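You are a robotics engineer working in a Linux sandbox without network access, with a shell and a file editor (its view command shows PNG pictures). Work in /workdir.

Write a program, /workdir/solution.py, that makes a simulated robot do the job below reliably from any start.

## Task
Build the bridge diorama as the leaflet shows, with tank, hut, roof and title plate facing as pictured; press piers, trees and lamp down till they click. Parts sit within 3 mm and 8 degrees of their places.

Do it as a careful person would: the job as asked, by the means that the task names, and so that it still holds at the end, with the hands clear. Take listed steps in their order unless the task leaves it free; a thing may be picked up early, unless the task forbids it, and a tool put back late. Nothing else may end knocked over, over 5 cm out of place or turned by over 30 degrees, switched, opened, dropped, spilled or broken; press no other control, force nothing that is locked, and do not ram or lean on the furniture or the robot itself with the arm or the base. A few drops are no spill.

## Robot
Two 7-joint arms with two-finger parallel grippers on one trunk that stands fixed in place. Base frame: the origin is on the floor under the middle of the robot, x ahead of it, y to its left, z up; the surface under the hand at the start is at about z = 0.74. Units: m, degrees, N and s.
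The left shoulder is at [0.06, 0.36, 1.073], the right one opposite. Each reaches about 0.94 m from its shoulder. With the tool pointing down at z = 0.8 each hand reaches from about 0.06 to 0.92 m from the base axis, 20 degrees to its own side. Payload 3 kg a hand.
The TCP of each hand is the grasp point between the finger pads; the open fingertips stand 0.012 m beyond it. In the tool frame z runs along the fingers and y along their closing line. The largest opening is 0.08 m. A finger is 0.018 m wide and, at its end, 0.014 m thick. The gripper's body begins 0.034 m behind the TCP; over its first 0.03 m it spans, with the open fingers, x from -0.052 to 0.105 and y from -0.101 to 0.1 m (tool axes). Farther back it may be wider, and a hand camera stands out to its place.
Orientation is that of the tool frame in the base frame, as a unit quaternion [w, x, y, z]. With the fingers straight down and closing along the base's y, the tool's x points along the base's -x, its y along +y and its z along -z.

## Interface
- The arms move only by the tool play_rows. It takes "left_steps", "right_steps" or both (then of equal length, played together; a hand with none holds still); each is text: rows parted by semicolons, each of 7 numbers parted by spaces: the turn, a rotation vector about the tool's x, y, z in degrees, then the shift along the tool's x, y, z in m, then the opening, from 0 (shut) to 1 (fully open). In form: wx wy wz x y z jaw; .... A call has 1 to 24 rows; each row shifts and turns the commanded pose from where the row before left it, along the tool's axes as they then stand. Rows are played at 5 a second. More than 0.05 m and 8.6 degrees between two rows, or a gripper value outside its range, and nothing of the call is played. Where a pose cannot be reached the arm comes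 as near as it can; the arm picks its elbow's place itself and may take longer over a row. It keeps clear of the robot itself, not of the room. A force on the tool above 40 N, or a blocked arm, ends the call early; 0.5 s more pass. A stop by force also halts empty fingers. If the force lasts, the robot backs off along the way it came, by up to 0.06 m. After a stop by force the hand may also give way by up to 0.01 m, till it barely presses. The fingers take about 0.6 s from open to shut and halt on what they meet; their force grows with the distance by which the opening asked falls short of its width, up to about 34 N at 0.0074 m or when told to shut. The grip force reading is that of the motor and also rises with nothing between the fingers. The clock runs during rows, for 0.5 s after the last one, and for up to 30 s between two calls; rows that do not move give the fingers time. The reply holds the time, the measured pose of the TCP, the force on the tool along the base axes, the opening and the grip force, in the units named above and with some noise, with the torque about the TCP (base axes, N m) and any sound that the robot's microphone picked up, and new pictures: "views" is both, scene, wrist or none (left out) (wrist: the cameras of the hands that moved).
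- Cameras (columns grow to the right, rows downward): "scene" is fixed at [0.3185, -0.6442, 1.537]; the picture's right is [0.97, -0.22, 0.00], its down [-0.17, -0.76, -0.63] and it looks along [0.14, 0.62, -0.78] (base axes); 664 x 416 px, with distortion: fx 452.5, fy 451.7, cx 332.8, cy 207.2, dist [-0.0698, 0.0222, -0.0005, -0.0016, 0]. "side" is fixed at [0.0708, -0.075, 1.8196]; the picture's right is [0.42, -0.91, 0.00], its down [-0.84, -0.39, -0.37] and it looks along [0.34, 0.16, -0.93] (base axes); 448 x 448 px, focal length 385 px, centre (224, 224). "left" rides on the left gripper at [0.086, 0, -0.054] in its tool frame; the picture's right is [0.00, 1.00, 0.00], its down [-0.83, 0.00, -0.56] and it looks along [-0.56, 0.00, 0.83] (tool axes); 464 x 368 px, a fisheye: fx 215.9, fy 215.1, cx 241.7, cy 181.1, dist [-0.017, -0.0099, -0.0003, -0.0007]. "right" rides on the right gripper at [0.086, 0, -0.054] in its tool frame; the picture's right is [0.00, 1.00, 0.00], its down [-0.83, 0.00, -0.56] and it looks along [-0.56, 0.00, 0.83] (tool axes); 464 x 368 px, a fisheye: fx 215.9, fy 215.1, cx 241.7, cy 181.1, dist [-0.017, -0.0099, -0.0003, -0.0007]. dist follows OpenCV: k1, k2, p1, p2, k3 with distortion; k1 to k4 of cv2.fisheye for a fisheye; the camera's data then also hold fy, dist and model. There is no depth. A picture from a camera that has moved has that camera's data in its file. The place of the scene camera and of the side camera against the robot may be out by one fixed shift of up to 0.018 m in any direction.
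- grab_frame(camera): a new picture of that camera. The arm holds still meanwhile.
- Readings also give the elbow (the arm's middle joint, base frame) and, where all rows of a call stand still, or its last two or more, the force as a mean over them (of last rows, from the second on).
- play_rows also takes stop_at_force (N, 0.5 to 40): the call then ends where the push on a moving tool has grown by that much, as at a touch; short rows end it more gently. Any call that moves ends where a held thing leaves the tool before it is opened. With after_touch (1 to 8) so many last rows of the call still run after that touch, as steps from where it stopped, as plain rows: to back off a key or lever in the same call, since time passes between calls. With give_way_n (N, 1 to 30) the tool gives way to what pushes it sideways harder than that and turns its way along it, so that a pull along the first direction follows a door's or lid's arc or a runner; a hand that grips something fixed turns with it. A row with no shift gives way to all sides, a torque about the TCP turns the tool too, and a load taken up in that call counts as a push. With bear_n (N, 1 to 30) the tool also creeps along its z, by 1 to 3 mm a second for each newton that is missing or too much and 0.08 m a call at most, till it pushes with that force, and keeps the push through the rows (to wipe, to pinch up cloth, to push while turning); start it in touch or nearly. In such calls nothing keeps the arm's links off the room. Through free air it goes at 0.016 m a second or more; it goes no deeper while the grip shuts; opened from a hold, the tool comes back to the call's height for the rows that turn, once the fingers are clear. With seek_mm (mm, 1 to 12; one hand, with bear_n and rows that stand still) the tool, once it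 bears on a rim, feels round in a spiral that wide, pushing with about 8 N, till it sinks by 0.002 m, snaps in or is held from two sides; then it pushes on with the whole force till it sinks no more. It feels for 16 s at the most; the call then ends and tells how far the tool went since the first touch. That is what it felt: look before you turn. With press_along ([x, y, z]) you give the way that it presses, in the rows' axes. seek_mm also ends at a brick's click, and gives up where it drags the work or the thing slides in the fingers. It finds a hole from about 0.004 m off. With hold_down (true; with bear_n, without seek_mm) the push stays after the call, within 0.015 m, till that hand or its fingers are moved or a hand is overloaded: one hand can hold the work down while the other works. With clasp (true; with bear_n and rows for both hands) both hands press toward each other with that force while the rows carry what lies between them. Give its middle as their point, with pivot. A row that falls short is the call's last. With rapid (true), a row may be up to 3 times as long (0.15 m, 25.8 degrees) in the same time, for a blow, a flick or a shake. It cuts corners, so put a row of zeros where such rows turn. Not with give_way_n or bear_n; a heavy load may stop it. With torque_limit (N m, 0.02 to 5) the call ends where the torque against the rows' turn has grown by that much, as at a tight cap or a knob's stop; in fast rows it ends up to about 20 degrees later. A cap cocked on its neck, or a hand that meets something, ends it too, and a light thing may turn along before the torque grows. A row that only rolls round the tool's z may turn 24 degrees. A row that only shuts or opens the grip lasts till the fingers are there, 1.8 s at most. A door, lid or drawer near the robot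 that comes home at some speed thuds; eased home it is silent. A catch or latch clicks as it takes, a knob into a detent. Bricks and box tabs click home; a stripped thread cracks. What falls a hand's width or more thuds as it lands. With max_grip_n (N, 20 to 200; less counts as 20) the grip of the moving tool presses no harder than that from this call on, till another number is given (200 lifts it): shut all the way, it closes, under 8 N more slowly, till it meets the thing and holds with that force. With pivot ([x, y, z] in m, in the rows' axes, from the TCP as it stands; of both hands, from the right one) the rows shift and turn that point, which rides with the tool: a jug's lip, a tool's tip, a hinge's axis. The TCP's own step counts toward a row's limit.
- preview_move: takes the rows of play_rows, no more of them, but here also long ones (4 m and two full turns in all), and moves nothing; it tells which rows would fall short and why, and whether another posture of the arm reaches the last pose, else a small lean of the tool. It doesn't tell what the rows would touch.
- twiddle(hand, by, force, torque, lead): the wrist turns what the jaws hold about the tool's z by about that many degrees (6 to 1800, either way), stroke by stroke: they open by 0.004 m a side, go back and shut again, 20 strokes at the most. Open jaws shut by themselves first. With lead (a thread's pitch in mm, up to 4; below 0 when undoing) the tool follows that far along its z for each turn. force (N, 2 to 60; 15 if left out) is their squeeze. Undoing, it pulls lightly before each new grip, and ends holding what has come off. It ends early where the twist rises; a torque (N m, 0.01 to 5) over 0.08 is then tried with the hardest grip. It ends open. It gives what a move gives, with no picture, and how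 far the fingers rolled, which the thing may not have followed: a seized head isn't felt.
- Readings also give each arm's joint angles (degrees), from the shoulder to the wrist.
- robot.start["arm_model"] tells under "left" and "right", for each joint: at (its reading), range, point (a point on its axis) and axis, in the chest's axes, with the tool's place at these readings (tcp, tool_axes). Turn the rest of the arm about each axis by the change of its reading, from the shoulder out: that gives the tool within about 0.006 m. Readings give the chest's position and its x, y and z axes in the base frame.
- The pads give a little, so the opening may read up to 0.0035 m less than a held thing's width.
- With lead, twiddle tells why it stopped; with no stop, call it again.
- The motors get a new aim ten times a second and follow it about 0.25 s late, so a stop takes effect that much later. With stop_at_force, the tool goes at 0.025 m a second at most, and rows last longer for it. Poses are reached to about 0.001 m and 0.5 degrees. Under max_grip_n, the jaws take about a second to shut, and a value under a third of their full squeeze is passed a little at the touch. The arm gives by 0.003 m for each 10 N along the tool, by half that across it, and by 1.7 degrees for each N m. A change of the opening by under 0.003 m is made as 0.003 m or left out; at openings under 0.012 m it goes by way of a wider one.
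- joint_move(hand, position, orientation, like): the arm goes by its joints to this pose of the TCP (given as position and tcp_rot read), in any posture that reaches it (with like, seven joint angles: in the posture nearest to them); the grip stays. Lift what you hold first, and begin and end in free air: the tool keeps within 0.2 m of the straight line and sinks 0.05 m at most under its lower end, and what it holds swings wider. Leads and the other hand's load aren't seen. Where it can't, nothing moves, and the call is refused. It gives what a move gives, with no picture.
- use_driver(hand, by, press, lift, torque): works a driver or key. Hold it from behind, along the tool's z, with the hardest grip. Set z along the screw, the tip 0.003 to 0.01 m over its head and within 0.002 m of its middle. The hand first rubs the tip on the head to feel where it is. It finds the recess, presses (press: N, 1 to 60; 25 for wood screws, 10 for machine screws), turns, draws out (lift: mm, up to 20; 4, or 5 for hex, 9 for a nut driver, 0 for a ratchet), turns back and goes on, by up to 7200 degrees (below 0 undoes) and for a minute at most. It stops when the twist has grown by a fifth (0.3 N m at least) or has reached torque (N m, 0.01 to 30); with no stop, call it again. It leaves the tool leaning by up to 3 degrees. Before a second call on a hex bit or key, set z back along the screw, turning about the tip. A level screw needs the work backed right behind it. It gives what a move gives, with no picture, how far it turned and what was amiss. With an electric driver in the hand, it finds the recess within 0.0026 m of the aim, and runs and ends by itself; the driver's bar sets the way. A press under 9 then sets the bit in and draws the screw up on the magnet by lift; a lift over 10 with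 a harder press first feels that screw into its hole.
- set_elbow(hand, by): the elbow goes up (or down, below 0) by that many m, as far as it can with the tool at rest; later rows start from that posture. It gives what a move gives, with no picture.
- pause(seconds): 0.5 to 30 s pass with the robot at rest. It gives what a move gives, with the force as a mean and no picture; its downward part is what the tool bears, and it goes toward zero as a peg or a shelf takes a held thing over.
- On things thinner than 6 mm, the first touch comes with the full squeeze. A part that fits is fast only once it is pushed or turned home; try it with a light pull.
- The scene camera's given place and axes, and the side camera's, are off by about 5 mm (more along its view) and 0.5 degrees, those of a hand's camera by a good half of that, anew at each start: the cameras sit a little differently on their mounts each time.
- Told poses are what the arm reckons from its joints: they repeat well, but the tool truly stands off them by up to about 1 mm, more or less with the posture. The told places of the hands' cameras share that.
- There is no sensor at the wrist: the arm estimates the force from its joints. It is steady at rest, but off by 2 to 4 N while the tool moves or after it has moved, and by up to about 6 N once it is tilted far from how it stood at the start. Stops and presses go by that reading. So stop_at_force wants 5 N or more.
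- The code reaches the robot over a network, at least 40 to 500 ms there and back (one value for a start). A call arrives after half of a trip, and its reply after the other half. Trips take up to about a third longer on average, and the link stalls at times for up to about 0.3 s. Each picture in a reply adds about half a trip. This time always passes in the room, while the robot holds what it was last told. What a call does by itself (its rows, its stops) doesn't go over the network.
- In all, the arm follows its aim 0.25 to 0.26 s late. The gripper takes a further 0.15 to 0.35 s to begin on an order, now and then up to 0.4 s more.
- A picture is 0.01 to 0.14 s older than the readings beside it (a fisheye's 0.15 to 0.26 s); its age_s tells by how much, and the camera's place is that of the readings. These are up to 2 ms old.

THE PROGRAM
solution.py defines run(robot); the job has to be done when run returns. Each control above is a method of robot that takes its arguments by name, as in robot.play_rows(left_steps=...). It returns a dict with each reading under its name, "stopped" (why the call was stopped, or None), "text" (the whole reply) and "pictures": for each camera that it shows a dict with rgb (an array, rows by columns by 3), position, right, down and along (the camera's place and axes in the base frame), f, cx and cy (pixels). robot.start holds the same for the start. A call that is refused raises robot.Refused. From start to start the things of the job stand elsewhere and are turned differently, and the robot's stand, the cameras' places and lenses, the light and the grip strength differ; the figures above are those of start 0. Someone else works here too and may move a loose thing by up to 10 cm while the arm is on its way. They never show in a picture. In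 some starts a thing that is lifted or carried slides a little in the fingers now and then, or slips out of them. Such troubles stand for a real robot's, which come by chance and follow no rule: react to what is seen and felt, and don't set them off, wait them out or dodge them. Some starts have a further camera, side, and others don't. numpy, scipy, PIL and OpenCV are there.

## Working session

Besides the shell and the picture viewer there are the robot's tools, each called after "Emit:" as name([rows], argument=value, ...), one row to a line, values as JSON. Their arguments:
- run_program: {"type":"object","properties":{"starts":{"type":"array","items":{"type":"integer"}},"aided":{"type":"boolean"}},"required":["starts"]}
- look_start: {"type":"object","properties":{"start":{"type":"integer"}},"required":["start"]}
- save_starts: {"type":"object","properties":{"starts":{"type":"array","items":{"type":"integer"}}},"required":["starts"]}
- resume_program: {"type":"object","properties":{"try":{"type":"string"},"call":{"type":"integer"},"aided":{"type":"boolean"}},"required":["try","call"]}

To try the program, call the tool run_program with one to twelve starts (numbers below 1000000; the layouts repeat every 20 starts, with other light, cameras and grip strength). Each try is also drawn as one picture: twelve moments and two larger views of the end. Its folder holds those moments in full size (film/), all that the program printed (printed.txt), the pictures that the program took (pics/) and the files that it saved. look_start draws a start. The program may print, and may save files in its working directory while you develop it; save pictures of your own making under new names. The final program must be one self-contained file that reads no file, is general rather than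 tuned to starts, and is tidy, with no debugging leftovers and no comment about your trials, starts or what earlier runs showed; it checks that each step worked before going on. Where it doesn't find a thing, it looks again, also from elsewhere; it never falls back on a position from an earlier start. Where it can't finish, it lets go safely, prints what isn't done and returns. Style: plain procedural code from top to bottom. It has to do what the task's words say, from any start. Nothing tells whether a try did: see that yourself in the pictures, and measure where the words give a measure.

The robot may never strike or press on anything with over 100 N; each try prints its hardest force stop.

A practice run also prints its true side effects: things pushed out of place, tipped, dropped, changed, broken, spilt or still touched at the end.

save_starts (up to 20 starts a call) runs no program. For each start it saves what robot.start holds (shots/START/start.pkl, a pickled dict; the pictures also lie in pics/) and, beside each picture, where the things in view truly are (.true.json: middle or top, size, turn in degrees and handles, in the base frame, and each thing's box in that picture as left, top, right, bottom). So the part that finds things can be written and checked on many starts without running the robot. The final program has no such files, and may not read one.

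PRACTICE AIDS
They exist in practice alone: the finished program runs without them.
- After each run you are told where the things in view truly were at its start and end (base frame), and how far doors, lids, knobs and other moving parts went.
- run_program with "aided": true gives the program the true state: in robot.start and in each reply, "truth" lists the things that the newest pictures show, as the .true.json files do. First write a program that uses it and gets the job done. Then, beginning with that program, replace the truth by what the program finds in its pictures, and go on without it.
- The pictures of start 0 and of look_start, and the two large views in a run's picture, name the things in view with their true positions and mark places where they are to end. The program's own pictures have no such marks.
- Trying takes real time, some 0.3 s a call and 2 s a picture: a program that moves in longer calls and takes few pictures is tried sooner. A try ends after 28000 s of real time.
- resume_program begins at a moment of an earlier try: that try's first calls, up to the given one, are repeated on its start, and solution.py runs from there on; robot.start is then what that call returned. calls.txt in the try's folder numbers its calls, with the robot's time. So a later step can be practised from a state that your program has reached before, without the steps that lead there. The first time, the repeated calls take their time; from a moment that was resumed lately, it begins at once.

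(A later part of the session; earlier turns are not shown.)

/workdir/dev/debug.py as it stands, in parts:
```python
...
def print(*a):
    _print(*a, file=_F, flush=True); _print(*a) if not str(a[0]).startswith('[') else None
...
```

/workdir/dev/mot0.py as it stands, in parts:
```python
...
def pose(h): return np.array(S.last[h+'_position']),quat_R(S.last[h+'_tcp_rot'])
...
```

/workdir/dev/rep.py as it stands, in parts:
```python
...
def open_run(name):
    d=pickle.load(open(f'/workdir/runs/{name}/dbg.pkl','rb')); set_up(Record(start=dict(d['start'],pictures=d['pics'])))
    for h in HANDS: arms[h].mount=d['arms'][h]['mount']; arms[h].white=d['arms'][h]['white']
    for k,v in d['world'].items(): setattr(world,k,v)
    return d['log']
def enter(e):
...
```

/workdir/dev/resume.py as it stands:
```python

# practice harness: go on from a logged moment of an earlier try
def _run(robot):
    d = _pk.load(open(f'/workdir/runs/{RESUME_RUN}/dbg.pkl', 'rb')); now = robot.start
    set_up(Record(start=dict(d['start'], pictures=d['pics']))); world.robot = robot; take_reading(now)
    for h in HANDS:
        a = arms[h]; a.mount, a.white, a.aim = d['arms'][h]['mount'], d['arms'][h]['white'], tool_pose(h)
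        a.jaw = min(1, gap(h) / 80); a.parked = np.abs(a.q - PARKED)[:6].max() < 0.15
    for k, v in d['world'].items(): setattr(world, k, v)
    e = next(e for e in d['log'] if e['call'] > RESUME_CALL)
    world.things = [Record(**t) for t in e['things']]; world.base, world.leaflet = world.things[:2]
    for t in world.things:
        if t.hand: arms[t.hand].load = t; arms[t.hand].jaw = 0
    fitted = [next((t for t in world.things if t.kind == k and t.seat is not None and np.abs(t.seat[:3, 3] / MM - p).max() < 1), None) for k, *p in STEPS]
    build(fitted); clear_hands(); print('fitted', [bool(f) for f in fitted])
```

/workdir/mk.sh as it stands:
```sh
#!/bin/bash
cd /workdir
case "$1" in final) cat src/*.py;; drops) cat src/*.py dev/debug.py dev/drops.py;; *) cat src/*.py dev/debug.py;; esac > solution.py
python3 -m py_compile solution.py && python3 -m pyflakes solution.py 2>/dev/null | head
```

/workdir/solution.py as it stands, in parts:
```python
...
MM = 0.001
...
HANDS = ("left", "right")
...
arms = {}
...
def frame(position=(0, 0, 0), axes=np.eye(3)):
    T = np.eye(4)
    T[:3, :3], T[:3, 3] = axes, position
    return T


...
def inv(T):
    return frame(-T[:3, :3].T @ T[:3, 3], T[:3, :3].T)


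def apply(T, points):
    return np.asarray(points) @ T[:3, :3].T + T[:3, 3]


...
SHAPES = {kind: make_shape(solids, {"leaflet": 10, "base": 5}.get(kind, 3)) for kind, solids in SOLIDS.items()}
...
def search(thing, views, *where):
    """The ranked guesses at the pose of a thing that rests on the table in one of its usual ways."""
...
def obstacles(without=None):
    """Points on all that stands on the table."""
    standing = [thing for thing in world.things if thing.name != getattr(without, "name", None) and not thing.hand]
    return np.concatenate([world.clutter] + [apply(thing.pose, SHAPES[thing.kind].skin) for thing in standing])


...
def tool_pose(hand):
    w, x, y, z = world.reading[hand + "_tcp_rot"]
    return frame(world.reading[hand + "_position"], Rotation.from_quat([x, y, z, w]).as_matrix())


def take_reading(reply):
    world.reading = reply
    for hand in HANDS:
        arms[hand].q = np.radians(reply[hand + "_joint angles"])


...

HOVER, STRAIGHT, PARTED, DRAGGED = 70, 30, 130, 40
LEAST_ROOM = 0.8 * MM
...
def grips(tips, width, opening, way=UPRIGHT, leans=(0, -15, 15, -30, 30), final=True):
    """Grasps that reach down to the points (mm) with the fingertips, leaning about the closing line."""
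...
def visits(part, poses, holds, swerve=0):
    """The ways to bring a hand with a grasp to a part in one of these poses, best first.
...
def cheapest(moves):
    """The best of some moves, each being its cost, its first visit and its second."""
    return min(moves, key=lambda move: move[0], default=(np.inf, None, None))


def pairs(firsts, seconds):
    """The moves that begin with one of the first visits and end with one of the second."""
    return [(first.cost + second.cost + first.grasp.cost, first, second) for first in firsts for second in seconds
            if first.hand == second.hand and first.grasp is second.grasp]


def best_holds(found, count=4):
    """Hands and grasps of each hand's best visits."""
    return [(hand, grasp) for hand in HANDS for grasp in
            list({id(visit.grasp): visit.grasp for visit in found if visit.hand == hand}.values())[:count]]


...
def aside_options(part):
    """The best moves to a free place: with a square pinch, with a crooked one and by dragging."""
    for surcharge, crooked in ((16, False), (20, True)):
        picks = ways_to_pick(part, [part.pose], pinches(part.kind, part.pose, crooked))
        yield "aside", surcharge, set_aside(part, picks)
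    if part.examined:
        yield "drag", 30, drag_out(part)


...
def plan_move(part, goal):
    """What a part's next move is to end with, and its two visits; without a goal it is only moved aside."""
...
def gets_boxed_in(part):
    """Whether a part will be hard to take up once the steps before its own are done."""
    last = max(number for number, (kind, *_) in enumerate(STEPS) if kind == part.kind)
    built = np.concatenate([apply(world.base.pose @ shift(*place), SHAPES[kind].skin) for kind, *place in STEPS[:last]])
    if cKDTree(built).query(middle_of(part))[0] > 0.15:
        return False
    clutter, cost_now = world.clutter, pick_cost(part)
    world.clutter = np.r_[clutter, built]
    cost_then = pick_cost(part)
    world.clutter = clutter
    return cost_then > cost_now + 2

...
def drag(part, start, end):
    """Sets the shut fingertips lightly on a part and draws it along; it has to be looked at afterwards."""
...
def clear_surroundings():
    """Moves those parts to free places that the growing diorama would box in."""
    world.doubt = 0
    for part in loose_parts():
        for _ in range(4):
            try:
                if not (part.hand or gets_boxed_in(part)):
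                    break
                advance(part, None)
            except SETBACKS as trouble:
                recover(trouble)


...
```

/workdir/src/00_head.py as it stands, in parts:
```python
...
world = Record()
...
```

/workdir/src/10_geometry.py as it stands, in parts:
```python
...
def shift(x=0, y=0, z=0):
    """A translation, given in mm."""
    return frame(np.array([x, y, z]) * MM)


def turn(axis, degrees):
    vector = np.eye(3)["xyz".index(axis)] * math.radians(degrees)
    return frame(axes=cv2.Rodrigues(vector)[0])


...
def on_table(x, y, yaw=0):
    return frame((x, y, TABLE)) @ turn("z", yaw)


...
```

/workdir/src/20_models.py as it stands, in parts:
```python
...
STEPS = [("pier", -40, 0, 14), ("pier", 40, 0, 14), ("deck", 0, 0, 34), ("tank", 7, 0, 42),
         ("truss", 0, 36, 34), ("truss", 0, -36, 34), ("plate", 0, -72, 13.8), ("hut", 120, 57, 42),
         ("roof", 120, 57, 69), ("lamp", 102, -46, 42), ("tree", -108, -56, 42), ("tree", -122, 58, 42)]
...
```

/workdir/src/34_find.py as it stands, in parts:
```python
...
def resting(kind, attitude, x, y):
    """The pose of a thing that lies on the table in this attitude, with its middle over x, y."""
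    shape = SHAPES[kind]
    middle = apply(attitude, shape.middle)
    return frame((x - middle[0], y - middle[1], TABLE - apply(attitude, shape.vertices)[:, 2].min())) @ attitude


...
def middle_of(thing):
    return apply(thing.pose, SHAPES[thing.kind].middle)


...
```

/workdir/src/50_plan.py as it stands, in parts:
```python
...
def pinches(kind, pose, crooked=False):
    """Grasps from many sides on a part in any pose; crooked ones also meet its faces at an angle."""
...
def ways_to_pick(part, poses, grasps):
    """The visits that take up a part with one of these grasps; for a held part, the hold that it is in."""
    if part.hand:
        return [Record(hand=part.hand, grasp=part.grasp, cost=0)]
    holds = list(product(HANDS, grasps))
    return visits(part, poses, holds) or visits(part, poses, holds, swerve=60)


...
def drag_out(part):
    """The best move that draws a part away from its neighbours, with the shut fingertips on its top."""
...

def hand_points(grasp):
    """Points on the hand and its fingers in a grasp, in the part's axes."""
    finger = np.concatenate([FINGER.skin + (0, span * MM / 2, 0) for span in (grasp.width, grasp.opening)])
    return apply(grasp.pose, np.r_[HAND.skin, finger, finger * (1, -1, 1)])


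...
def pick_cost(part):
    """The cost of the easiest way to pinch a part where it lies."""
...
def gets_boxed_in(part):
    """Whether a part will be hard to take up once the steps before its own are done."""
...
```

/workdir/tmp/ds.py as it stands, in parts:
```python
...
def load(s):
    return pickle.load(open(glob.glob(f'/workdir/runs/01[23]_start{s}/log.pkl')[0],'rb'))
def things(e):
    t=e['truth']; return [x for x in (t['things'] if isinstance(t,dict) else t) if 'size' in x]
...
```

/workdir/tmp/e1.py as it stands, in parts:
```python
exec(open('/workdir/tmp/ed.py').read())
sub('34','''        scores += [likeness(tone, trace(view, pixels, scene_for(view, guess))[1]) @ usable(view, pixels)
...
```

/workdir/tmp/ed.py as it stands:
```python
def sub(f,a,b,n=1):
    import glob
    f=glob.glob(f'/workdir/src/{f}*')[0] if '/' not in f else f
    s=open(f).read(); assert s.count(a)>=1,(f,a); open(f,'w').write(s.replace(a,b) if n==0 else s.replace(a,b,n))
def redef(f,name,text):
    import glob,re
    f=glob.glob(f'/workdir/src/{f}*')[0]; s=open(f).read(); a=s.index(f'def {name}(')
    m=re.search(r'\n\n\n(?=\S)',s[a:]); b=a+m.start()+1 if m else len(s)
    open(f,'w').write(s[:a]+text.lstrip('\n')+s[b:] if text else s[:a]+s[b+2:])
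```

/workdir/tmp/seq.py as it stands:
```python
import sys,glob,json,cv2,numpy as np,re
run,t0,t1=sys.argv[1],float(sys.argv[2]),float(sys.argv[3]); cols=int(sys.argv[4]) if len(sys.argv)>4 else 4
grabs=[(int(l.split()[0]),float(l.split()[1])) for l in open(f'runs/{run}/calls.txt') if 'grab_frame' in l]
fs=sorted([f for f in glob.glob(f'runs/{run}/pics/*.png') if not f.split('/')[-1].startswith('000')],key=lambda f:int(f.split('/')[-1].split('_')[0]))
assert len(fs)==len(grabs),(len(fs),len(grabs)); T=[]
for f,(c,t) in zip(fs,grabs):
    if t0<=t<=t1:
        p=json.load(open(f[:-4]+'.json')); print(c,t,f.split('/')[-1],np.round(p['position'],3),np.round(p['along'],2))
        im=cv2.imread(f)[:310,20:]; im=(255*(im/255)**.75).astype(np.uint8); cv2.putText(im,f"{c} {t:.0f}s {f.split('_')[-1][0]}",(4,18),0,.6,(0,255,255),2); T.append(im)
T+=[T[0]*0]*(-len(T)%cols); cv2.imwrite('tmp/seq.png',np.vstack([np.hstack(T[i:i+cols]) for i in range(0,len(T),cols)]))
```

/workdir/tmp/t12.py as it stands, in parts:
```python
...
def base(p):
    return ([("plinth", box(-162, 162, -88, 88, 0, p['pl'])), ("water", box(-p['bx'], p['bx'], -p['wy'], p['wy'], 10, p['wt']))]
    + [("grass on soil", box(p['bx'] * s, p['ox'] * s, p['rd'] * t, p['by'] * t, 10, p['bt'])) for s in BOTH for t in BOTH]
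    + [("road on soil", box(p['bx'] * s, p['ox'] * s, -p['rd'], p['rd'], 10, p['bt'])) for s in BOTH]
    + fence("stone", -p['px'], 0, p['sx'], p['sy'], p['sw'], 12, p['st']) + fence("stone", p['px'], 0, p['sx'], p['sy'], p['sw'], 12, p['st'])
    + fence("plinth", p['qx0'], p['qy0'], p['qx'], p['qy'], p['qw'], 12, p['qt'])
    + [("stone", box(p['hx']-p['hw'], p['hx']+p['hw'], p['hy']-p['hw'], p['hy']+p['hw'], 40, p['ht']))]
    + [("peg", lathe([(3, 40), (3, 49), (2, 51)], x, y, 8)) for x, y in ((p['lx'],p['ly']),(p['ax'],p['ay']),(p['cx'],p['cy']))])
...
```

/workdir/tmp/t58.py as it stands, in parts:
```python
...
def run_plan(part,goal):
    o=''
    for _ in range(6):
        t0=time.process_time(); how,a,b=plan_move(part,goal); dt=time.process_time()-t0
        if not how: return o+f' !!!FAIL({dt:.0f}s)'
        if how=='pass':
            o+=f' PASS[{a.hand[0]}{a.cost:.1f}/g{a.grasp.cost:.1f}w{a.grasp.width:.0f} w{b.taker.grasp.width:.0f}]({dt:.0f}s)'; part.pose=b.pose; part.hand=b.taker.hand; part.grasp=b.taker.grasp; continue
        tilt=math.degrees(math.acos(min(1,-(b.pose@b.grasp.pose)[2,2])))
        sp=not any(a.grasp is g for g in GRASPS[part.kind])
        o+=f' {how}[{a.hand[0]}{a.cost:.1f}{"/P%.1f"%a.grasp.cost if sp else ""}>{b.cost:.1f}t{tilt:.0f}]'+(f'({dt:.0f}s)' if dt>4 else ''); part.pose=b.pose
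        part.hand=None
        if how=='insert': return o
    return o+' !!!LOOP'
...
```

View /workdir/tmp/seq.png

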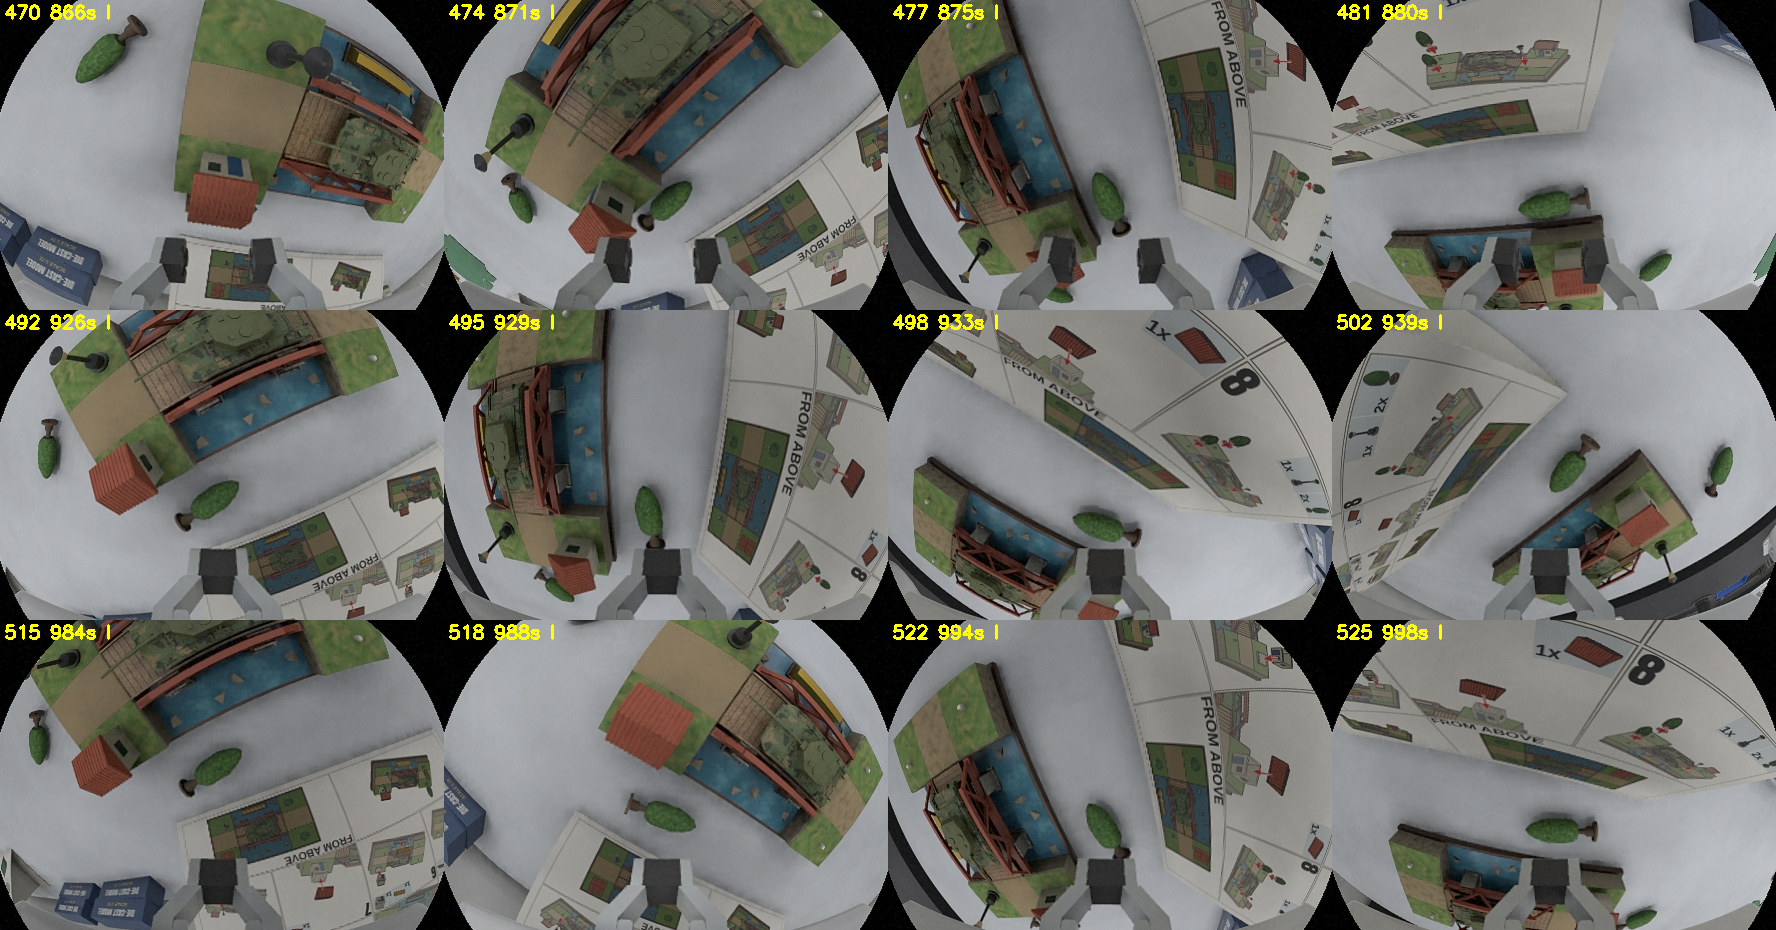

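```bash
cd /workdir && export OMP_NUM_THREADS=1 OPENBLAS_NUM_THREADS=1 && cat > tmp/t97.py <<'EOF'
exec(open('/workdir/dev/rep.py').read())
log=open_run('039_start97'); v=enter(log[21])
print([t.kind for t in world.things])
def stage(n,tree_at):
    enter(log[21]); world.base.pose=on_table(.496,.123,-82); world.base.lost=False
    left=[t for t in world.things[2:]]
    for kind,*place in STEPS[:n]:
        t=next(t for t in left if t.kind==kind); left.remove(t); t.seat=shift(*place); t.pose=world.base.pose@t.seat
    t=min((t for t in left if t.kind=='tree'),key=lambda t:math.dist(middle_of(t)[:2],(.627,.034)))
    t.pose=resting('tree',turn('z',tree_at[2])@turn('y',88),*tree_at[:2]); t.examined=True
    return t
for n in (0,3,7,10):
    for at in ((.627,.034,101),(.641,.081,108)):
        t=stage(n,at); t0=time.process_time()
        print(n,at,'pick',pick_cost(t),'boxed',gets_boxed_in(t),'drag',drag_out(t)[0],round(time.process_time()-t0,1),flush=True)
EOF
python3 tmp/t97.py; ls tmp/world*.pkl | wc -l; grep -l "drag_out\|gets_boxed_in" tmp/t*.py
```

```text
['base', 'leaflet', 'deck', 'tank', 'roof', 'truss', 'truss', 'plate', 'tree', 'tree', 'pier', 'pier', 'hut', 'lamp']
0 (0.627, 0.034, 101) pick inf boxed False drag 2.1036589828432963 20.7
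0 (0.641, 0.081, 108) pick 2.8133737268093304 boxed True drag inf 15.1
3 (0.627, 0.034, 101) pick inf boxed False drag 2.1036589828432963 27.6
3 (0.641, 0.081, 108) pick 2.8133737268093304 boxed True drag inf 19.7
7 (0.627, 0.034, 101) pick inf boxed False drag 2.1036589828432963 31.7
7 (0.641, 0.081, 108) pick 3.7251505818770774 boxed True drag inf 23.8
10 (0.627, 0.034, 101) pick inf boxed False drag 5.110280846431798 36.4
10 (0.641, 0.081, 108) pick inf boxed False drag inf 38.0
20
tmp/t104.py
tmp/t108.py
tmp/t97.py
```

```bash
cd /workdir && export OMP_NUM_THREADS=1 OPENBLAS_NUM_THREADS=1 && cat > tmp/e2.py <<'EOF'
exec(open('/workdir/tmp/ed.py').read())
redef('50','drag_out','''def drag_out(part, stages):
    """The best move that draws a part away from its neighbours, with the shut fingertips on its top."""
    skin, points = apply(part.pose, SHAPES[part.kind].skin), obstacles(part)
    tree = cKDTree(points[points[:, 2] > skin[:, 2].min() + 4 * MM])
    top = skin[(skin[:, 2] - 0.5 * np.linalg.norm((skin - middle_of(part))[:, :2], axis=1)).argmax()]
    gains = []
    for bearing in range(0, 360, 20):
        way = turn("z", bearing)[:3, 0] * DRAG_STAGE * MM
        rooms = [tree.query(skin + step / 3 * way)[0].min() for step in range(3 * stages + 1)]
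        passable = stages == 1 or min(rooms[1:]) > 5 * MM
        if passable and rooms[0] < 0.1 and (skin + (stages + 1) * way)[:, 0].min() > world.front:
            gains.append((np.mean(rooms[-3:]) - rooms[0], bearing, way))
    moves = []
    for gain, bearing, way in sorted(gains, reverse=True)[:3]:
        touches = []
        for behind, yaw in product((0, 6), range(0, 180, 30)):
            for touch in grips([(-behind, 0, 0)], 0, 0, turn("z", yaw), (0, -15, 15)):
                touch.pose = inv(part.pose) @ frame(top) @ turn("z", bearing) @ touch.pose
                touch.final, touch.cost = False, 3 * touch.cost - behind / 6 - 200 * gain + 6
                touches.append(touch)
        starts = ends = visits(part, [part.pose], list(product(HANDS, touches))) if gain > 4 * MM else []
        for stage in range(1, stages + 1):
            ends = visits(part, [frame(stage * way) @ part.pose], best_holds(ends, 4 * stages))
        moves += pairs(starts, ends)
    return cheapest(moves)
''')
sub('50','HOVER, STRAIGHT, PARTED, DRAGGED = ','HOVER, STRAIGHT, PARTED, DRAG_STAGE = ')
sub('50','''    if part.examined:
        yield "drag", 30, drag_out(part)
''','''    for surcharge, stages in ((30, 1), (45, 3)) if part.examined else []:
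        yield "drag", surcharge, drag_out(part, stages)
''')
sub('50','''with a crooked one and by dragging."""''','''with a crooked one, by a short or a long drag."""''')
sub('50','return cost_then > cost_now + 2','return cost_then > cost_now + 2 or cost_then == np.inf')
sub('70','''        for _ in range(4):
            try:
                if not (part.hand''','''        for _ in range(6):
            try:
                if not (part.hand''')
EOF
python3 tmp/e2.py && ./mk.sh final && grep -n DRAGGED solution.py; sed -n '1,10p' tmp/t97.py > tmp/t98.py; cat >> tmp/t98.py <<'EOF'
for n in (3,10):
    t=stage(n,(.627,.034,101))
    for i in range(6):
        t0=time.process_time(); e,a,b=plan_move(t,None)
        print(n,e,middle_of(t)[:2]*1000,'->',b and (apply(b.pose,SHAPES['tree'].middle)[:2]*1000),round(time.process_time()-t0,1),flush=True)
        if e!='drag': break
        t.pose=b.pose
t=stage(10,(.641,.081,108))
for i in range(6):
    t0=time.process_time(); e,a,b=plan_move(t,None)
    print(e,middle_of(t)[:2]*1000,'->',b and (apply(b.pose,SHAPES['tree'].middle)[:2]*1000),round(time.process_time()-t0,1),flush=True)
    if e!='drag': break
    t.pose=b.pose
EOF
python3 tmp/t98.py; cat tmp/t108.py
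```

```text
['base', 'leaflet', 'deck', 'tank', 'roof', 'truss', 'truss', 'plate', 'tree', 'tree', 'pier', 'pier', 'hut', 'lamp']
exec(open('/workdir/dev/rep.py').read())
L=open_run('029_start73'); e=L[-1]; enter(e); take_reading(e['reading'])
t=[p for p in loose_parts() if p.kind=='tree'][0]; t.lost=False; t.examined=True; world.doubt=0
t0=time.process_time(); c,a,b=drag_out(t); print(c,time.process_time()-t0)
B=inv(world.base.pose); print(a.hand,a.cost,b.cost,(B@a.pose@a.grasp.pose).round(3),apply(B,b.pose[:3,3])-apply(B,a.pose[:3,3]))Traceback (most recent call last):
  File "/workdir/tmp/t98.py", line 14, in <module>
    t0=time.process_time(); e,a,b=plan_move(t,None)
                                  ~~~~~~~~~^^^^^^^^
  File "/workdir/src/50_plan.py", line 342, in plan_move
    for ending, surcharge, (cost, pick_up, put) in aside_options(part) if goal is None else move_options(part, goal):
                                                   ^^^^^^^^^^^^^^^^^^^^^^^^^^^^^^^^^^^^^^^^^^^^^^^^^^^^^^^^^^^^^^^^^
  File "/workdir/src/50_plan.py", line 306, in aside_options
    picks = ways_to_pick(part, [part.pose], pinches(part.kind, part.pose, crooked))
                                ^^^^^^^^^
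AttributeError: 'NoneType' object has no attribute 'pose'
```

```bash
cd /workdir && export OMP_NUM_THREADS=1 OPENBLAS_NUM_THREADS=1 && sed -i '10a\    return t' tmp/t98.py && python3 tmp/t98.py
```

```text
['base', 'leaflet', 'deck', 'tank', 'roof', 'truss', 'truss', 'plate', 'tree', 'tree', 'pier', 'pier', 'hut', 'lamp']
3 drag [627.  34.] -> [647.    68.64] 9.7
3 aside [647.    68.64] -> [589.18 -95.  ] 3.9
10 drag [627.  34.] -> [657.64  59.71] 20.9
10 drag [657.64  59.71] -> [637.64  94.35] 14.3
10 None [637.64  94.35] -> None 9.0
None [641.  81.] -> None 10.6
```

```bash
cd /workdir && export OMP_NUM_THREADS=1 OPENBLAS_NUM_THREADS=1 && sed -n 1,11p tmp/t98.py > tmp/t99.py && cat >> tmp/t99.py <<'EOF'
part=stage(10,(.641,.081,108)); print(middle_of(world.leaflet), len(world.clutter))
skin, points = apply(part.pose, SHAPES[part.kind].skin), obstacles(part)
tree = cKDTree(points[points[:, 2] > skin[:, 2].min() + 4 * MM])
for bearing in range(0, 360, 20):
    way = turn("z", bearing)[:3, 0] * DRAG_STAGE * MM
    rooms = np.array([tree.query(skin + step / 3 * way)[0].min() for step in range(13)])
    print(bearing,np.round(rooms*1000))
for y in (.04,0,-.04,-.08,-.12):
    part.pose=resting('tree',turn('z',108)@turn('y',88),.641+(.081-y)*.17,y); print(y,pick_cost(part))
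EOF
python3 tmp/t99.py
```

```text
['base', 'leaflet', 'deck', 'tank', 'roof', 'truss', 'truss', 'plate', 'tree', 'tree', 'pier', 'pier', 'hut', 'lamp']
[0.78 0.22 0.87] 13669
0 [34. 27. 14.  3.  1.  1.  1.  7. 19. 31. 31. 29. 28.]
20 [34. 28. 15.  3.  1.  0.  1.  5. 17. 28. 39. 50. 61.]
40 [34. 29. 19.  9.  2.  0.  1.  0.  4. 12. 23. 32. 41.]
60 [34. 33. 25. 18. 10.  3.  1.  0.  1.  1.  1.  2.  8.]
80 [34. 37. 33. 30. 27. 23. 19. 16. 13.  9.  7.  3.  2.]
100 [34. 34. 33. 33. 32. 32. 31. 31. 30. 30. 29. 29. 28.]
120 [34. 29. 24. 20. 15. 10.  5.  1.  0.  1.  0.  0.  0.]
140 [34. 25. 17.  8.  0.  0.  0.  0.  0.  0.  0.  0.  0.]
160 [34. 23. 11.  0.  0.  0.  0.  0.  0.  0.  0.  0.  0.]
180 [34. 21.  9.  0.  0.  0.  0.  0.  0.  1.  0.  0.  0.]
200 [34. 21.  9.  1.  0.  0.  0.  0.  1.  0.  0.  0.  0.]
220 [34. 23. 12.  2.  1.  0.  0.  0.  0.  0.  1.  0.  1.]
240 [34. 26. 18. 10.  2.  0.  0.  0.  0.  1.  0.  0.  0.]
260 [34. 30. 26. 22. 18. 14. 10.  6.  2.  0.  1.  4. 13.]
280 [34. 35. 35. 36. 36. 36. 37. 37. 38. 39. 41. 45. 51.]
300 [34. 35. 29. 24. 18. 17. 12.  8.  6.  5.  8. 14. 23.]
320 [34. 31. 22. 12.  3.  0.  1.  1.  1.  1.  1.  1.  1.]
340 [34. 29. 16.  5.  0.  1.  0.  1.  1.  1.  1.  2.  1.]
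0.04 inf
0 5.042674119740468
-0.04 0.7151689695084997
-0.08 0.1247021460796691
-0.12 0.10560926475120329
```

```bash
cd /workdir && export OMP_NUM_THREADS=1 OPENBLAS_NUM_THREADS=1 && cat > tmp/e3.py <<'EOF'
exec(open('/workdir/tmp/ed.py').read())
sub('50','''        touches = []
        for behind, yaw''','''        drawn = [frame(stage * way) @ part.pose for stage in range(1, stages + 1)]
        if gain < 4 * MM and not ways_to_pick(part, drawn[-1:], pinches(part.kind, drawn[-1])):
            continue
        touches = []
        for behind, yaw''')
sub('50','''list(product(HANDS, touches))) if gain > 4 * MM else []
        for stage in range(1, stages + 1):
            ends = visits(part, [frame(stage * way) @ part.pose], best_holds(ends, 4 * stages))
''','''list(product(HANDS, touches)))
        for pose in drawn:
            ends = visits(part, [pose], best_holds(ends, 4 * stages))
''')
sub('50','''        passable = stages == 1 or min(rooms[1:]) > 5 * MM
''','''        passable = min(rooms[1:]) > (5 * MM if stages > 1 else rooms[0] / 2)
''')
EOF
python3 tmp/e3.py && ./mk.sh final && python3 tmp/t98.py; python3 - <<'EOF'
import re
s=open('/workdir/src/50_plan.py').read(); i=s.index('def drag_out'); print(s[i:s.index('def hand_points')])
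EOF
```

```text
['base', 'leaflet', 'deck', 'tank', 'roof', 'truss', 'truss', 'plate', 'tree', 'tree', 'pier', 'pier', 'hut', 'lamp']
3 drag [627.  34.] -> [647.    68.64] 10.0
3 aside [647.    68.64] -> [589.18 -95.  ] 5.9
10 drag [627.  34.] -> [657.64  59.71] 20.8
10 drag [657.64  59.71] -> [637.64  94.35] 21.1
10 drag [637.64  94.35] -> [658.48 -23.82] 17.9
10 aside [658.48 -23.82] -> [ 379.18 -125.  ] 4.3
drag [641.  81.] -> [661.84 -37.18] 20.2
aside [661.84 -37.18] -> [ 379.18 -125.  ] 4.6
def drag_out(part, stages):
    """The best move that draws a part away from its neighbours, with the shut fingertips on its top."""
    skin, points = apply(part.pose, SHAPES[part.kind].skin), obstacles(part)
    tree = cKDTree(points[points[:, 2] > skin[:, 2].min() + 4 * MM])
    top = skin[(skin[:, 2] - 0.5 * np.linalg.norm((skin - middle_of(part))[:, :2], axis=1)).argmax()]
    gains = []
    for bearing in range(0, 360, 20):
        way = turn("z", bearing)[:3, 0] * DRAG_STAGE * MM
        rooms = [tree.query(skin + step / 3 * way)[0].min() for step in range(3 * stages + 1)]
        passable = min(rooms[1:]) > (5 * MM if stages > 1 else rooms[0] / 2)
        if passable and rooms[0] < 0.1 and (skin + (stages + 1) * way)[:, 0].min() > world.front:
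            gains.append((np.mean(rooms[-3:]) - rooms[0], bearing, way))
    moves = []
    for gain, bearing, way in sorted(gains, reverse=True)[:3]:
        drawn = [frame(stage * way) @ part.pose for stage in range(1, stages + 1)]
        if gain < 4 * MM and not ways_to_pick(part, drawn[-1:], pinches(part.kind, drawn[-1])):
            continue
        touches = []
        for behind, yaw in product((0, 6), range(0, 180, 30)):
            for touch in grips([(-behind, 0, 0)], 0, 0, turn("z", yaw), (0, -15, 15)):
                touch.pose = inv(part.pose) @ frame(top) @ turn("z", bearing) @ touch.pose
                touch.final, touch.cost = False, 3 * touch.cost - behind / 6 - 200 * gain + 6
                touches.append(touch)
        starts = ends = visits(part, [part.pose], list(product(HANDS, touches)))
        for pose in drawn:
            ends = visits(part, [pose], best_holds(ends, 4 * stages))
        moves += pairs(starts, ends)
    return cheapest(moves)
```

```bash
cd /workdir && cat > tmp/e4.py <<'EOF'
exec(open('/workdir/tmp/ed.py').read())
sub('50','(5 * MM if stages > 1 else rooms[0] / 2)','(5 * MM if stages > 1 else rooms[0] / 2 - MM)')
EOF
python3 tmp/e4.py && ./mk.sh && cat >> solution.py <<'EOF'
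_clear = clear_surroundings
def gets_boxed_in(part, _f=gets_boxed_in): return part.kind != 'tree' and _f(part)
EOF
python3 -m py_compile solution.py && echo ok
```

```text
ok
```

Emit:
run_program(starts=[137], aided=true)

```text
start 137: the program ran to its end; ended at 922 s after 525 calls; force stops 0; side effects: none; picture: runs/044_start137/film.png
truly, at the start (base frame, m): diorama base middle [0.446, 0.19, 0.765], turned -85.0 degrees; bridge truss middle [0.546, 0.532, 0.757], turned -96.0 degrees; bridge truss middle [0.613, 0.451, 0.757], turned -89.0 degrees; bridge deck middle [0.471, 0.509, 0.745], turned 76.0 degrees; guard hut middle [0.396, -0.071, 0.757], turned -101.0 degrees; hut roof middle [0.29, -0.033, 0.751], turned -28.0 degrees; title plate middle [0.476, -0.276, 0.749], turned -109.0 degrees; forest green model middle [0.673, -0.213, 0.757], turned 2.0 degrees; bridge pier middle [0.357, 0.482, 0.75], turned -31.0 degrees; model tree middle [0.627, 0.034, 0.753], turned -79.0 degrees; bridge pier middle [0.286, 0.273, 0.75], turned -19.0 degrees; model tree middle [0.503, -0.118, 0.753], turned 140.0 degrees; model street lamp middle [0.291, 0.128, 0.748], turned -158.0 degrees; diorama leaflet middle [0.783, 0.22, 0.873], turned -85.0 degrees; yellow flock jar middle [0.836, 0.52, 0.776], turned -74.0 degrees
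truly, at the end (base frame, m): diorama base middle [0.446, 0.19, 0.765], turned -85.0 degrees; bridge truss middle [0.41, 0.186, 0.791], turned 96.0 degrees; bridge truss middle [0.481, 0.193, 0.791], turned 95.0 degrees; bridge deck middle [0.446, 0.19, 0.78], turned 95.0 degrees; guard hut middle [0.514, 0.076, 0.799], turned -84.0 degrees; hut roof middle [0.514, 0.075, 0.82], turned 96.0 degrees; title plate middle [0.374, 0.184, 0.763], turned -85.0 degrees; forest green model middle [0.447, 0.183, 0.798], turned -84.0 degrees; bridge pier middle [0.45, 0.15, 0.767], turned -85.0 degrees; model tree middle [0.38, 0.292, 0.822], turned 18.0 degrees; bridge pier middle [0.442, 0.23, 0.767], turned 95.0 degrees; model tree middle [0.492, 0.317, 0.822], turned 36.0 degrees; model street lamp middle [0.41, 0.084, 0.816], turned 172.0 degrees
truly, parts that move: green gift box lid flap turns from 90 (shut) to 0 (open) degrees: 0 at the start, 0 to 0 on the way, 0 at the end; green gift box lid turns from 90 (shut) to 0 (open) degrees: 0 at the start, 0 to 0 on the way, 0 at the end; green gift box left lid wing turns from 90 (shut) to 0 (open) degrees: 0 at the start, 0 to 0 on the way, 0 at the end; green gift box right lid wing turns from 90 (shut) to 0 (open) degrees: 0 at the start, 0 to 0 on the way, 0 at the end
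The diorama is built.
```

```bash
cd /workdir && cat dev/mkres.sh; sed -n 66,75p runs/043_start137/calls.txt; ./mk.sh && cat >> solution.py <<'EOF'
def gets_boxed_in(part, _f=gets_boxed_in): return part.kind != 'tree' and _f(part)
_set_up = set_up
def set_up(robot):
    d = _pk.load(open('/workdir/runs/044_start137/dbg.pkl', 'rb'))
    _set_up(Record(start=dict(d['start'], pictures=d['pics']))); world.robot = robot; take_reading(robot.start)
    for h in HANDS: arms[h].aim = tool_pose(h)
    arms['right'].parked = True
EOF
python3 -m py_compile solution.py && echo ok
```

```text
#!/bin/bash
# mkres.sh run call : build solution.py for resume_program
cd /workdir; python3 - "$1" "$2" <<'PY'
import sys,glob,pickle,base64,zlib
run,call=sys.argv[1],int(sys.argv[2]); d=pickle.load(open(f'runs/{run}/dbg.pkl','rb'))
e=next(e for e in d['log'] if e['call']>call); d['log']=[dict(call=e['call'],things=e['things'])]; d['final']=None
d['pics']={h:{k:v for k,v in p.items() if k!='rgb'} for h,p in d['pics'].items()}
s=''.join(open(f).read() for f in sorted(glob.glob('src/*.py'))+['dev/debug.py'])
r=open('dev/resume.py').read().replace("_pk.load(open(f'/workdir/runs/{RESUME_RUN}/dbg.pkl', 'rb'))","_pk.loads(__import__('zlib').decompress(__import__('base64').b64decode(_STATE)))")
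open('solution.py','w').write(s+f"\nRESUME_CALL={call}\n_STATE={base64.b64encode(zlib.compress(pickle.dumps(d)))!r}\n"+r)
PY
66 100.5 s grab_frame
67 102.7 s joint_move
68 103.7 s play_rows
69 103.9 s grab_frame
70 115.9 s joint_move
71 118.0 s joint_move
72 119.0 s play_rows
73 119.2 s grab_frame
74 122.4 s joint_move
75 124.1 s play_rows
ok
```

Emit:
resume_program(try="043_start137", call=72, aided=true)

```text
start 137: the program ran to its end; ended at 1361 s after 650 calls; force stops 0; side effects: none; picture: runs/045_start137/film.png
truly, at the start (base frame, m): diorama base middle [0.446, 0.19, 0.765], turned -85.0 degrees; bridge truss middle [0.546, 0.532, 0.757], turned -96.0 degrees; bridge truss middle [0.613, 0.451, 0.757], turned -89.0 degrees; bridge deck middle [0.471, 0.509, 0.745], turned 76.0 degrees; guard hut middle [0.396, -0.071, 0.757], turned -101.0 degrees; hut roof middle [0.29, -0.033, 0.751], turned -28.0 degrees; title plate middle [0.476, -0.276, 0.749], turned -109.0 degrees; forest green model middle [0.673, -0.213, 0.757], turned 2.0 degrees; bridge pier middle [0.357, 0.482, 0.75], turned -31.0 degrees; model tree middle [0.627, 0.034, 0.753], turned -79.0 degrees; bridge pier middle [0.286, 0.273, 0.75], turned -19.0 degrees; model tree middle [0.503, -0.118, 0.753], turned 140.0 degrees; model street lamp middle [0.291, 0.128, 0.748], turned -158.0 degrees; diorama leaflet middle [0.783, 0.22, 0.873], turned -85.0 degrees; yellow flock jar middle [0.836, 0.52, 0.776], turned -74.0 degrees
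truly, at the end (base frame, m): diorama base middle [0.496, 0.123, 0.765], turned -82.0 degrees; bridge truss middle [0.46, 0.118, 0.791], turned 98.0 degrees; bridge truss middle [0.531, 0.129, 0.791], turned 98.0 degrees; bridge deck middle [0.496, 0.123, 0.78], turned 98.0 degrees; guard hut middle [0.569, 0.012, 0.799], turned -82.0 degrees; hut roof middle [0.569, 0.011, 0.82], turned 98.0 degrees; title plate middle [0.424, 0.113, 0.763], turned -82.0 degrees; forest green model middle [0.497, 0.115, 0.798], turned -82.0 degrees; bridge pier middle [0.501, 0.083, 0.767], turned -82.0 degrees; model tree middle [0.425, 0.222, 0.822], turned 147.0 degrees; bridge pier middle [0.49, 0.163, 0.767], turned 98.0 degrees; model tree middle [0.536, 0.252, 0.822], turned 39.0 degrees; model street lamp middle [0.465, 0.015, 0.816], turned 141.0 degrees
truly, parts that move: green gift box lid flap turns from 90 (shut) to 0 (open) degrees: 0 at the start, 0 to 0 on the way, 0 at the end; green gift box lid turns from 90 (shut) to 0 (open) degrees: 0 at the start, 0 to 0 on the way, 0 at the end; green gift box left lid wing turns from 90 (shut) to 0 (open) degrees: 0 at the start, 0 to 0 on the way, 0 at the end; green gift box right lid wing turns from 90 (shut) to 0 (open) degrees: 0 at the start, 0 to 0 on the way, 0 at the end
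Setback: no hand can bring the tree to its place.
The diorama is built.
```

```bash
cd /workdir && grep -v "    base\|  facing\|load gap\|shut " runs/045_start137/log.txt | grep -n "tree\|BOXED\|stopped\|CLOSE" | cut -c1-190
```

```text
2:[70 219s p20] survey cpu 49 ['base', 'leaflet', 'deck', 'tank', 'roof', 'truss', 'truss', 'plate', 'tree', 'tree', 'pier', 'pier', 'hut', 'lamp'] {'left': array([ 2.4,  1.6, -1. ]), 'right
68:[387 782s p67] PLAN tree cpu 10.1: None
69:Setback: no hand can bring the tree to its place.
70:[401 809s p71]   examined tree True cpu 4 at [626.6  33.7] est-true [-0.4  0.3  0.5]  tilt 90.0/90
71:[401 809s p71] PLAN tree cpu 20.7: drag l 2.1 w0 tilt15 at [634.1  -4.5] gcost 2.6 sag 0 > l 0.7 w0 tilt15 at [664.7  21.2]
72:[426 876s p75]   examined tree True cpu 5 at [657.2  60. ] est-true [-0.3  0.6  0.5]  tilt 90.0/90
73:[426 876s p75] PLAN tree cpu 19.6: drag l 0.2 w0 tilt0 at [651.4  12.3] gcost 4.2 sag 0 > l 0.2 w0 tilt0 at [658.3  51.7]
74:[446 932s p79]   examined tree True cpu 5 at [648.6  90. ] est-true [-0.   0.4  1.1]  tilt 88.0/90
75:[446 932s p79] PLAN tree cpu 20.9: drag l 0.4 w0 tilt15 at [654.9  42.2] gcost 6.2 sag 0 > l 0.7 w0 tilt15 at [675.7 -76. ]
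76:[469 1000s p83]   examined tree True cpu 4 at [665.8 -37.7] est-true [-0.2  0.1  0.5]  tilt 90.0/90
77:[469 1000s p83] PLAN tree cpu 19.8: drag l 0.5 w0 tilt0 at [658.6  -4.9] gcost 5.4 sag 0 > l 0.6 w0 tilt0 at [665.6 -44.3]
78:[490 1056s p87]   examined tree True cpu 4 at [659.7  -5.3] est-true [-0.2  0.1  0.5]  tilt 90.0/90
79:[490 1056s p87] PLAN tree cpu 19.1: drag r 0.9 w0 tilt15 at [665.8 -30. ] gcost 5.6 sag 0 > r 0.3 w0 tilt15 at [658.8 -69.3]
80:[512 1119s p91]   examined tree True cpu 4 at [652.9 -30.3] est-true [ 0.6 -0.8 -0.5]  tilt 90.0/90
81:[512 1119s p91] PLAN tree cpu 2.8: aside r 2.0 w27.045930288769675 tilt42 at [647.  -56.1] gcost 0.8 sag 0 > r 0.5 w27.045930288769675 tilt42 at [309.  -41.8]
82:[518 1136s p92]   spot tree True cpu 0.2 est-true [ 0.8 -0.8 -0.5]  tilt 90.0/90
84:[546 1177s p97]   examined tree True cpu 3 at [319.2 -80. ] est-true [ 0.5 -0.1 -0.5]  tilt 90.0/90
85:[546 1177s p97] PLAN tree cpu 3.7: lay l 0.4 w27.045928994411923 tilt42 at [305.3 -42.9] gcost 0.4 sag 0 > l 0.1 w27.045928994411923 tilt48 at [544.2 445. ]
86:[552 1195s p98]   spot tree True cpu 0.1 est-true [ 0.5 -0.  -0.5]  tilt 90.0/90
88:[566 1218s p99] PLAN tree cpu 1.5: insert l 0.0 w26 tilt0 at [544.2 445. ] gcost 0.0 sag 0 > l 0.2 w26 tilt0 at [425.3 222.4]
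89:[571 1225s p100]   spot tree True cpu 0.6 est-true [ 0.3 -0.1  0.5]  tilt 0.0/0
91:[584 1247s p102]     TAP tree height 1.4 F [ 0.7 -1.1  0.4] TRUE off base-axes [ 0.1 -0.5  1.5] tap-axes [-0.4 -0.3] yaw -40.0 tilt 0
93:[590 1256s p102] PLAN tree cpu 2.6: lay r 0.2 w26 tilt28 at [472.8 -92.6] gcost 0.0 sag 0 > r 0.1 w26 tilt60 at [ 394.2 -170. ]
94:[596 1268s p103]   spot tree True cpu 0.5 est-true [ 1.8 -1.6  1.1]  tilt 88.0/90
96:[609 1291s p104] PLAN tree cpu 1.8: insert l 0.3 w26 tilt0 at [ 394.2 -170. ] gcost 0.0 sag 0 > l 0.0 w26 tilt0 at [536.3 251.8]
97:[615 1303s p105]   spot tree True cpu 0.6 est-true [1.  0.1 0.5]  tilt 0.0/0
99:[628 1324s p107]     TAP tree height 0.9 F [ 0.1  0.7 -0.2] TRUE off base-axes [-0.2 -0.4  1.5] tap-axes [-0.1 0.5] yaw 31.0 tilt 0
```

```bash
cd /workdir; cat runs/0[23]*/log.txt runs/044*/log.txt runs/045*/log.txt | grep "SEATED tank True" | sed 's/.*on base \[ *//; s/\].*//' | python3 -c "
import sys,numpy as np
a=np.array([l.split() for l in sys.stdin],float); a=a[abs(a[:,0]-7)<5]; print(len(a),a.mean(0),a.std(0),np.percentile(a[:,0],[0,5,50,95,100]))"; python3 tmp/seq.py 042_start124 280 325 3
```

```text
64 [7.30625  0.284375] [0.72948505 0.63201532] [6.  6.  7.1 8.1 9. ]
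181 288.2 211_left.png [0.416 0.417 0.878] [ 0.39  0.41 -0.83]
187 295.8 217_left.png [0.414 0.377 0.961] [ 0.2   0.36 -0.91]
190 298.8 220_left.png [0.355 0.48  0.961] [ 0.41  0.   -0.91]
193 301.8 224_left.png [0.416 0.584 0.961] [ 0.2  -0.36 -0.91]
197 306.4 228_left.png [0.568 0.555 0.961] [-0.32 -0.26 -0.91]
203 321.6 235_left.png [0.376 0.451 0.879] [ 0.39  0.4  -0.83]
```

View /workdir/tmp/seq.png

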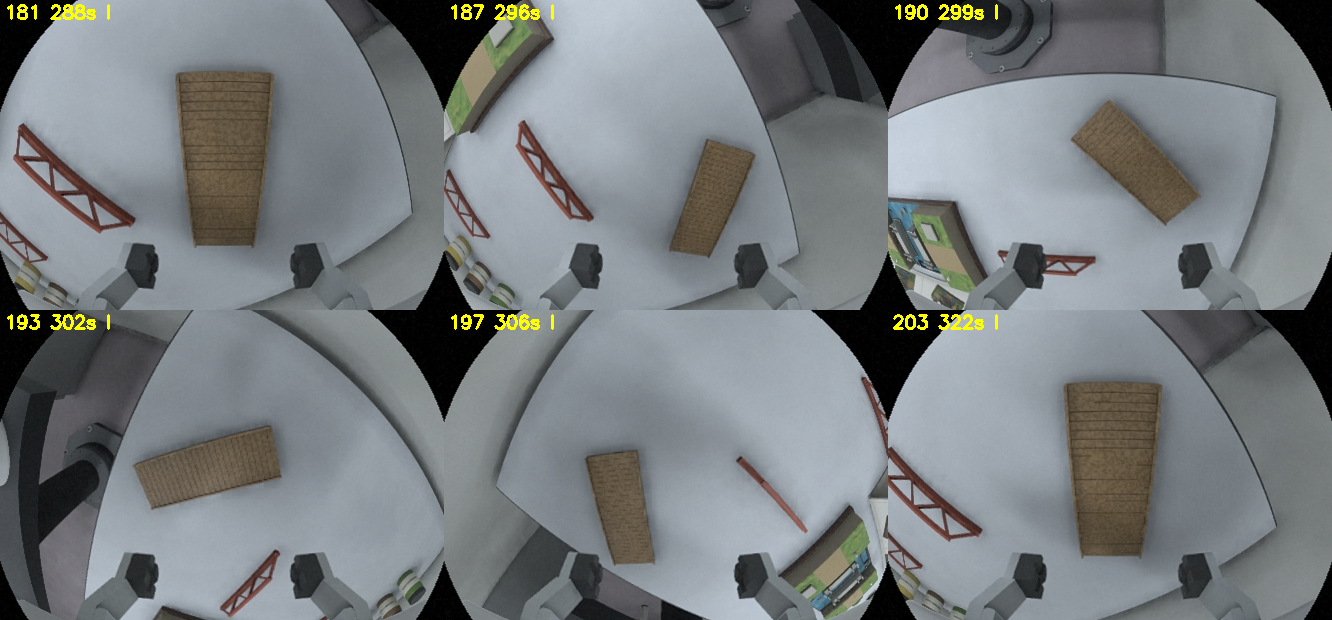

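```bash
cd /workdir && ./mk.sh final && cp solution.py tmp/final_v3.py && awk 'length>120' solution.py | wc -l && python3 - <<'EOF'
import ast,re
s=open('/workdir/solution.py').read(); t=ast.parse(s)
names=[n.name for n in t.body if isinstance(n,(ast.FunctionDef,ast.ClassDef))]
for n in t.body:
    if isinstance(n,ast.Assign):
        names+=[x.id for tg in n.targets for x in ast.walk(tg) if isinstance(x,ast.Name)]
print('unused:',[n for n in names if len(re.findall(r'\b'+n+r'\b',s))<2], 'dups:',{n for n in names if names.count(n)>1})
print([l for l in s.splitlines() if re.search(r'truth|pickle|open\(|debug|trial|\bstart \d|_say',l)])
print([l.strip() for l in s.splitlines() if 'print(' in l])
EOF
diff tmp/final_v2.py solution.py | grep -c '^[<>]'
```

```text
0
unused: ['run'] dups: set()
[]
['print(f"Setback: {trouble}.")', 'print(f"Stopped: {trouble}.")', 'print("Not done: " + ", ".join(undone) if undone else "The diorama is built.")']
32
```

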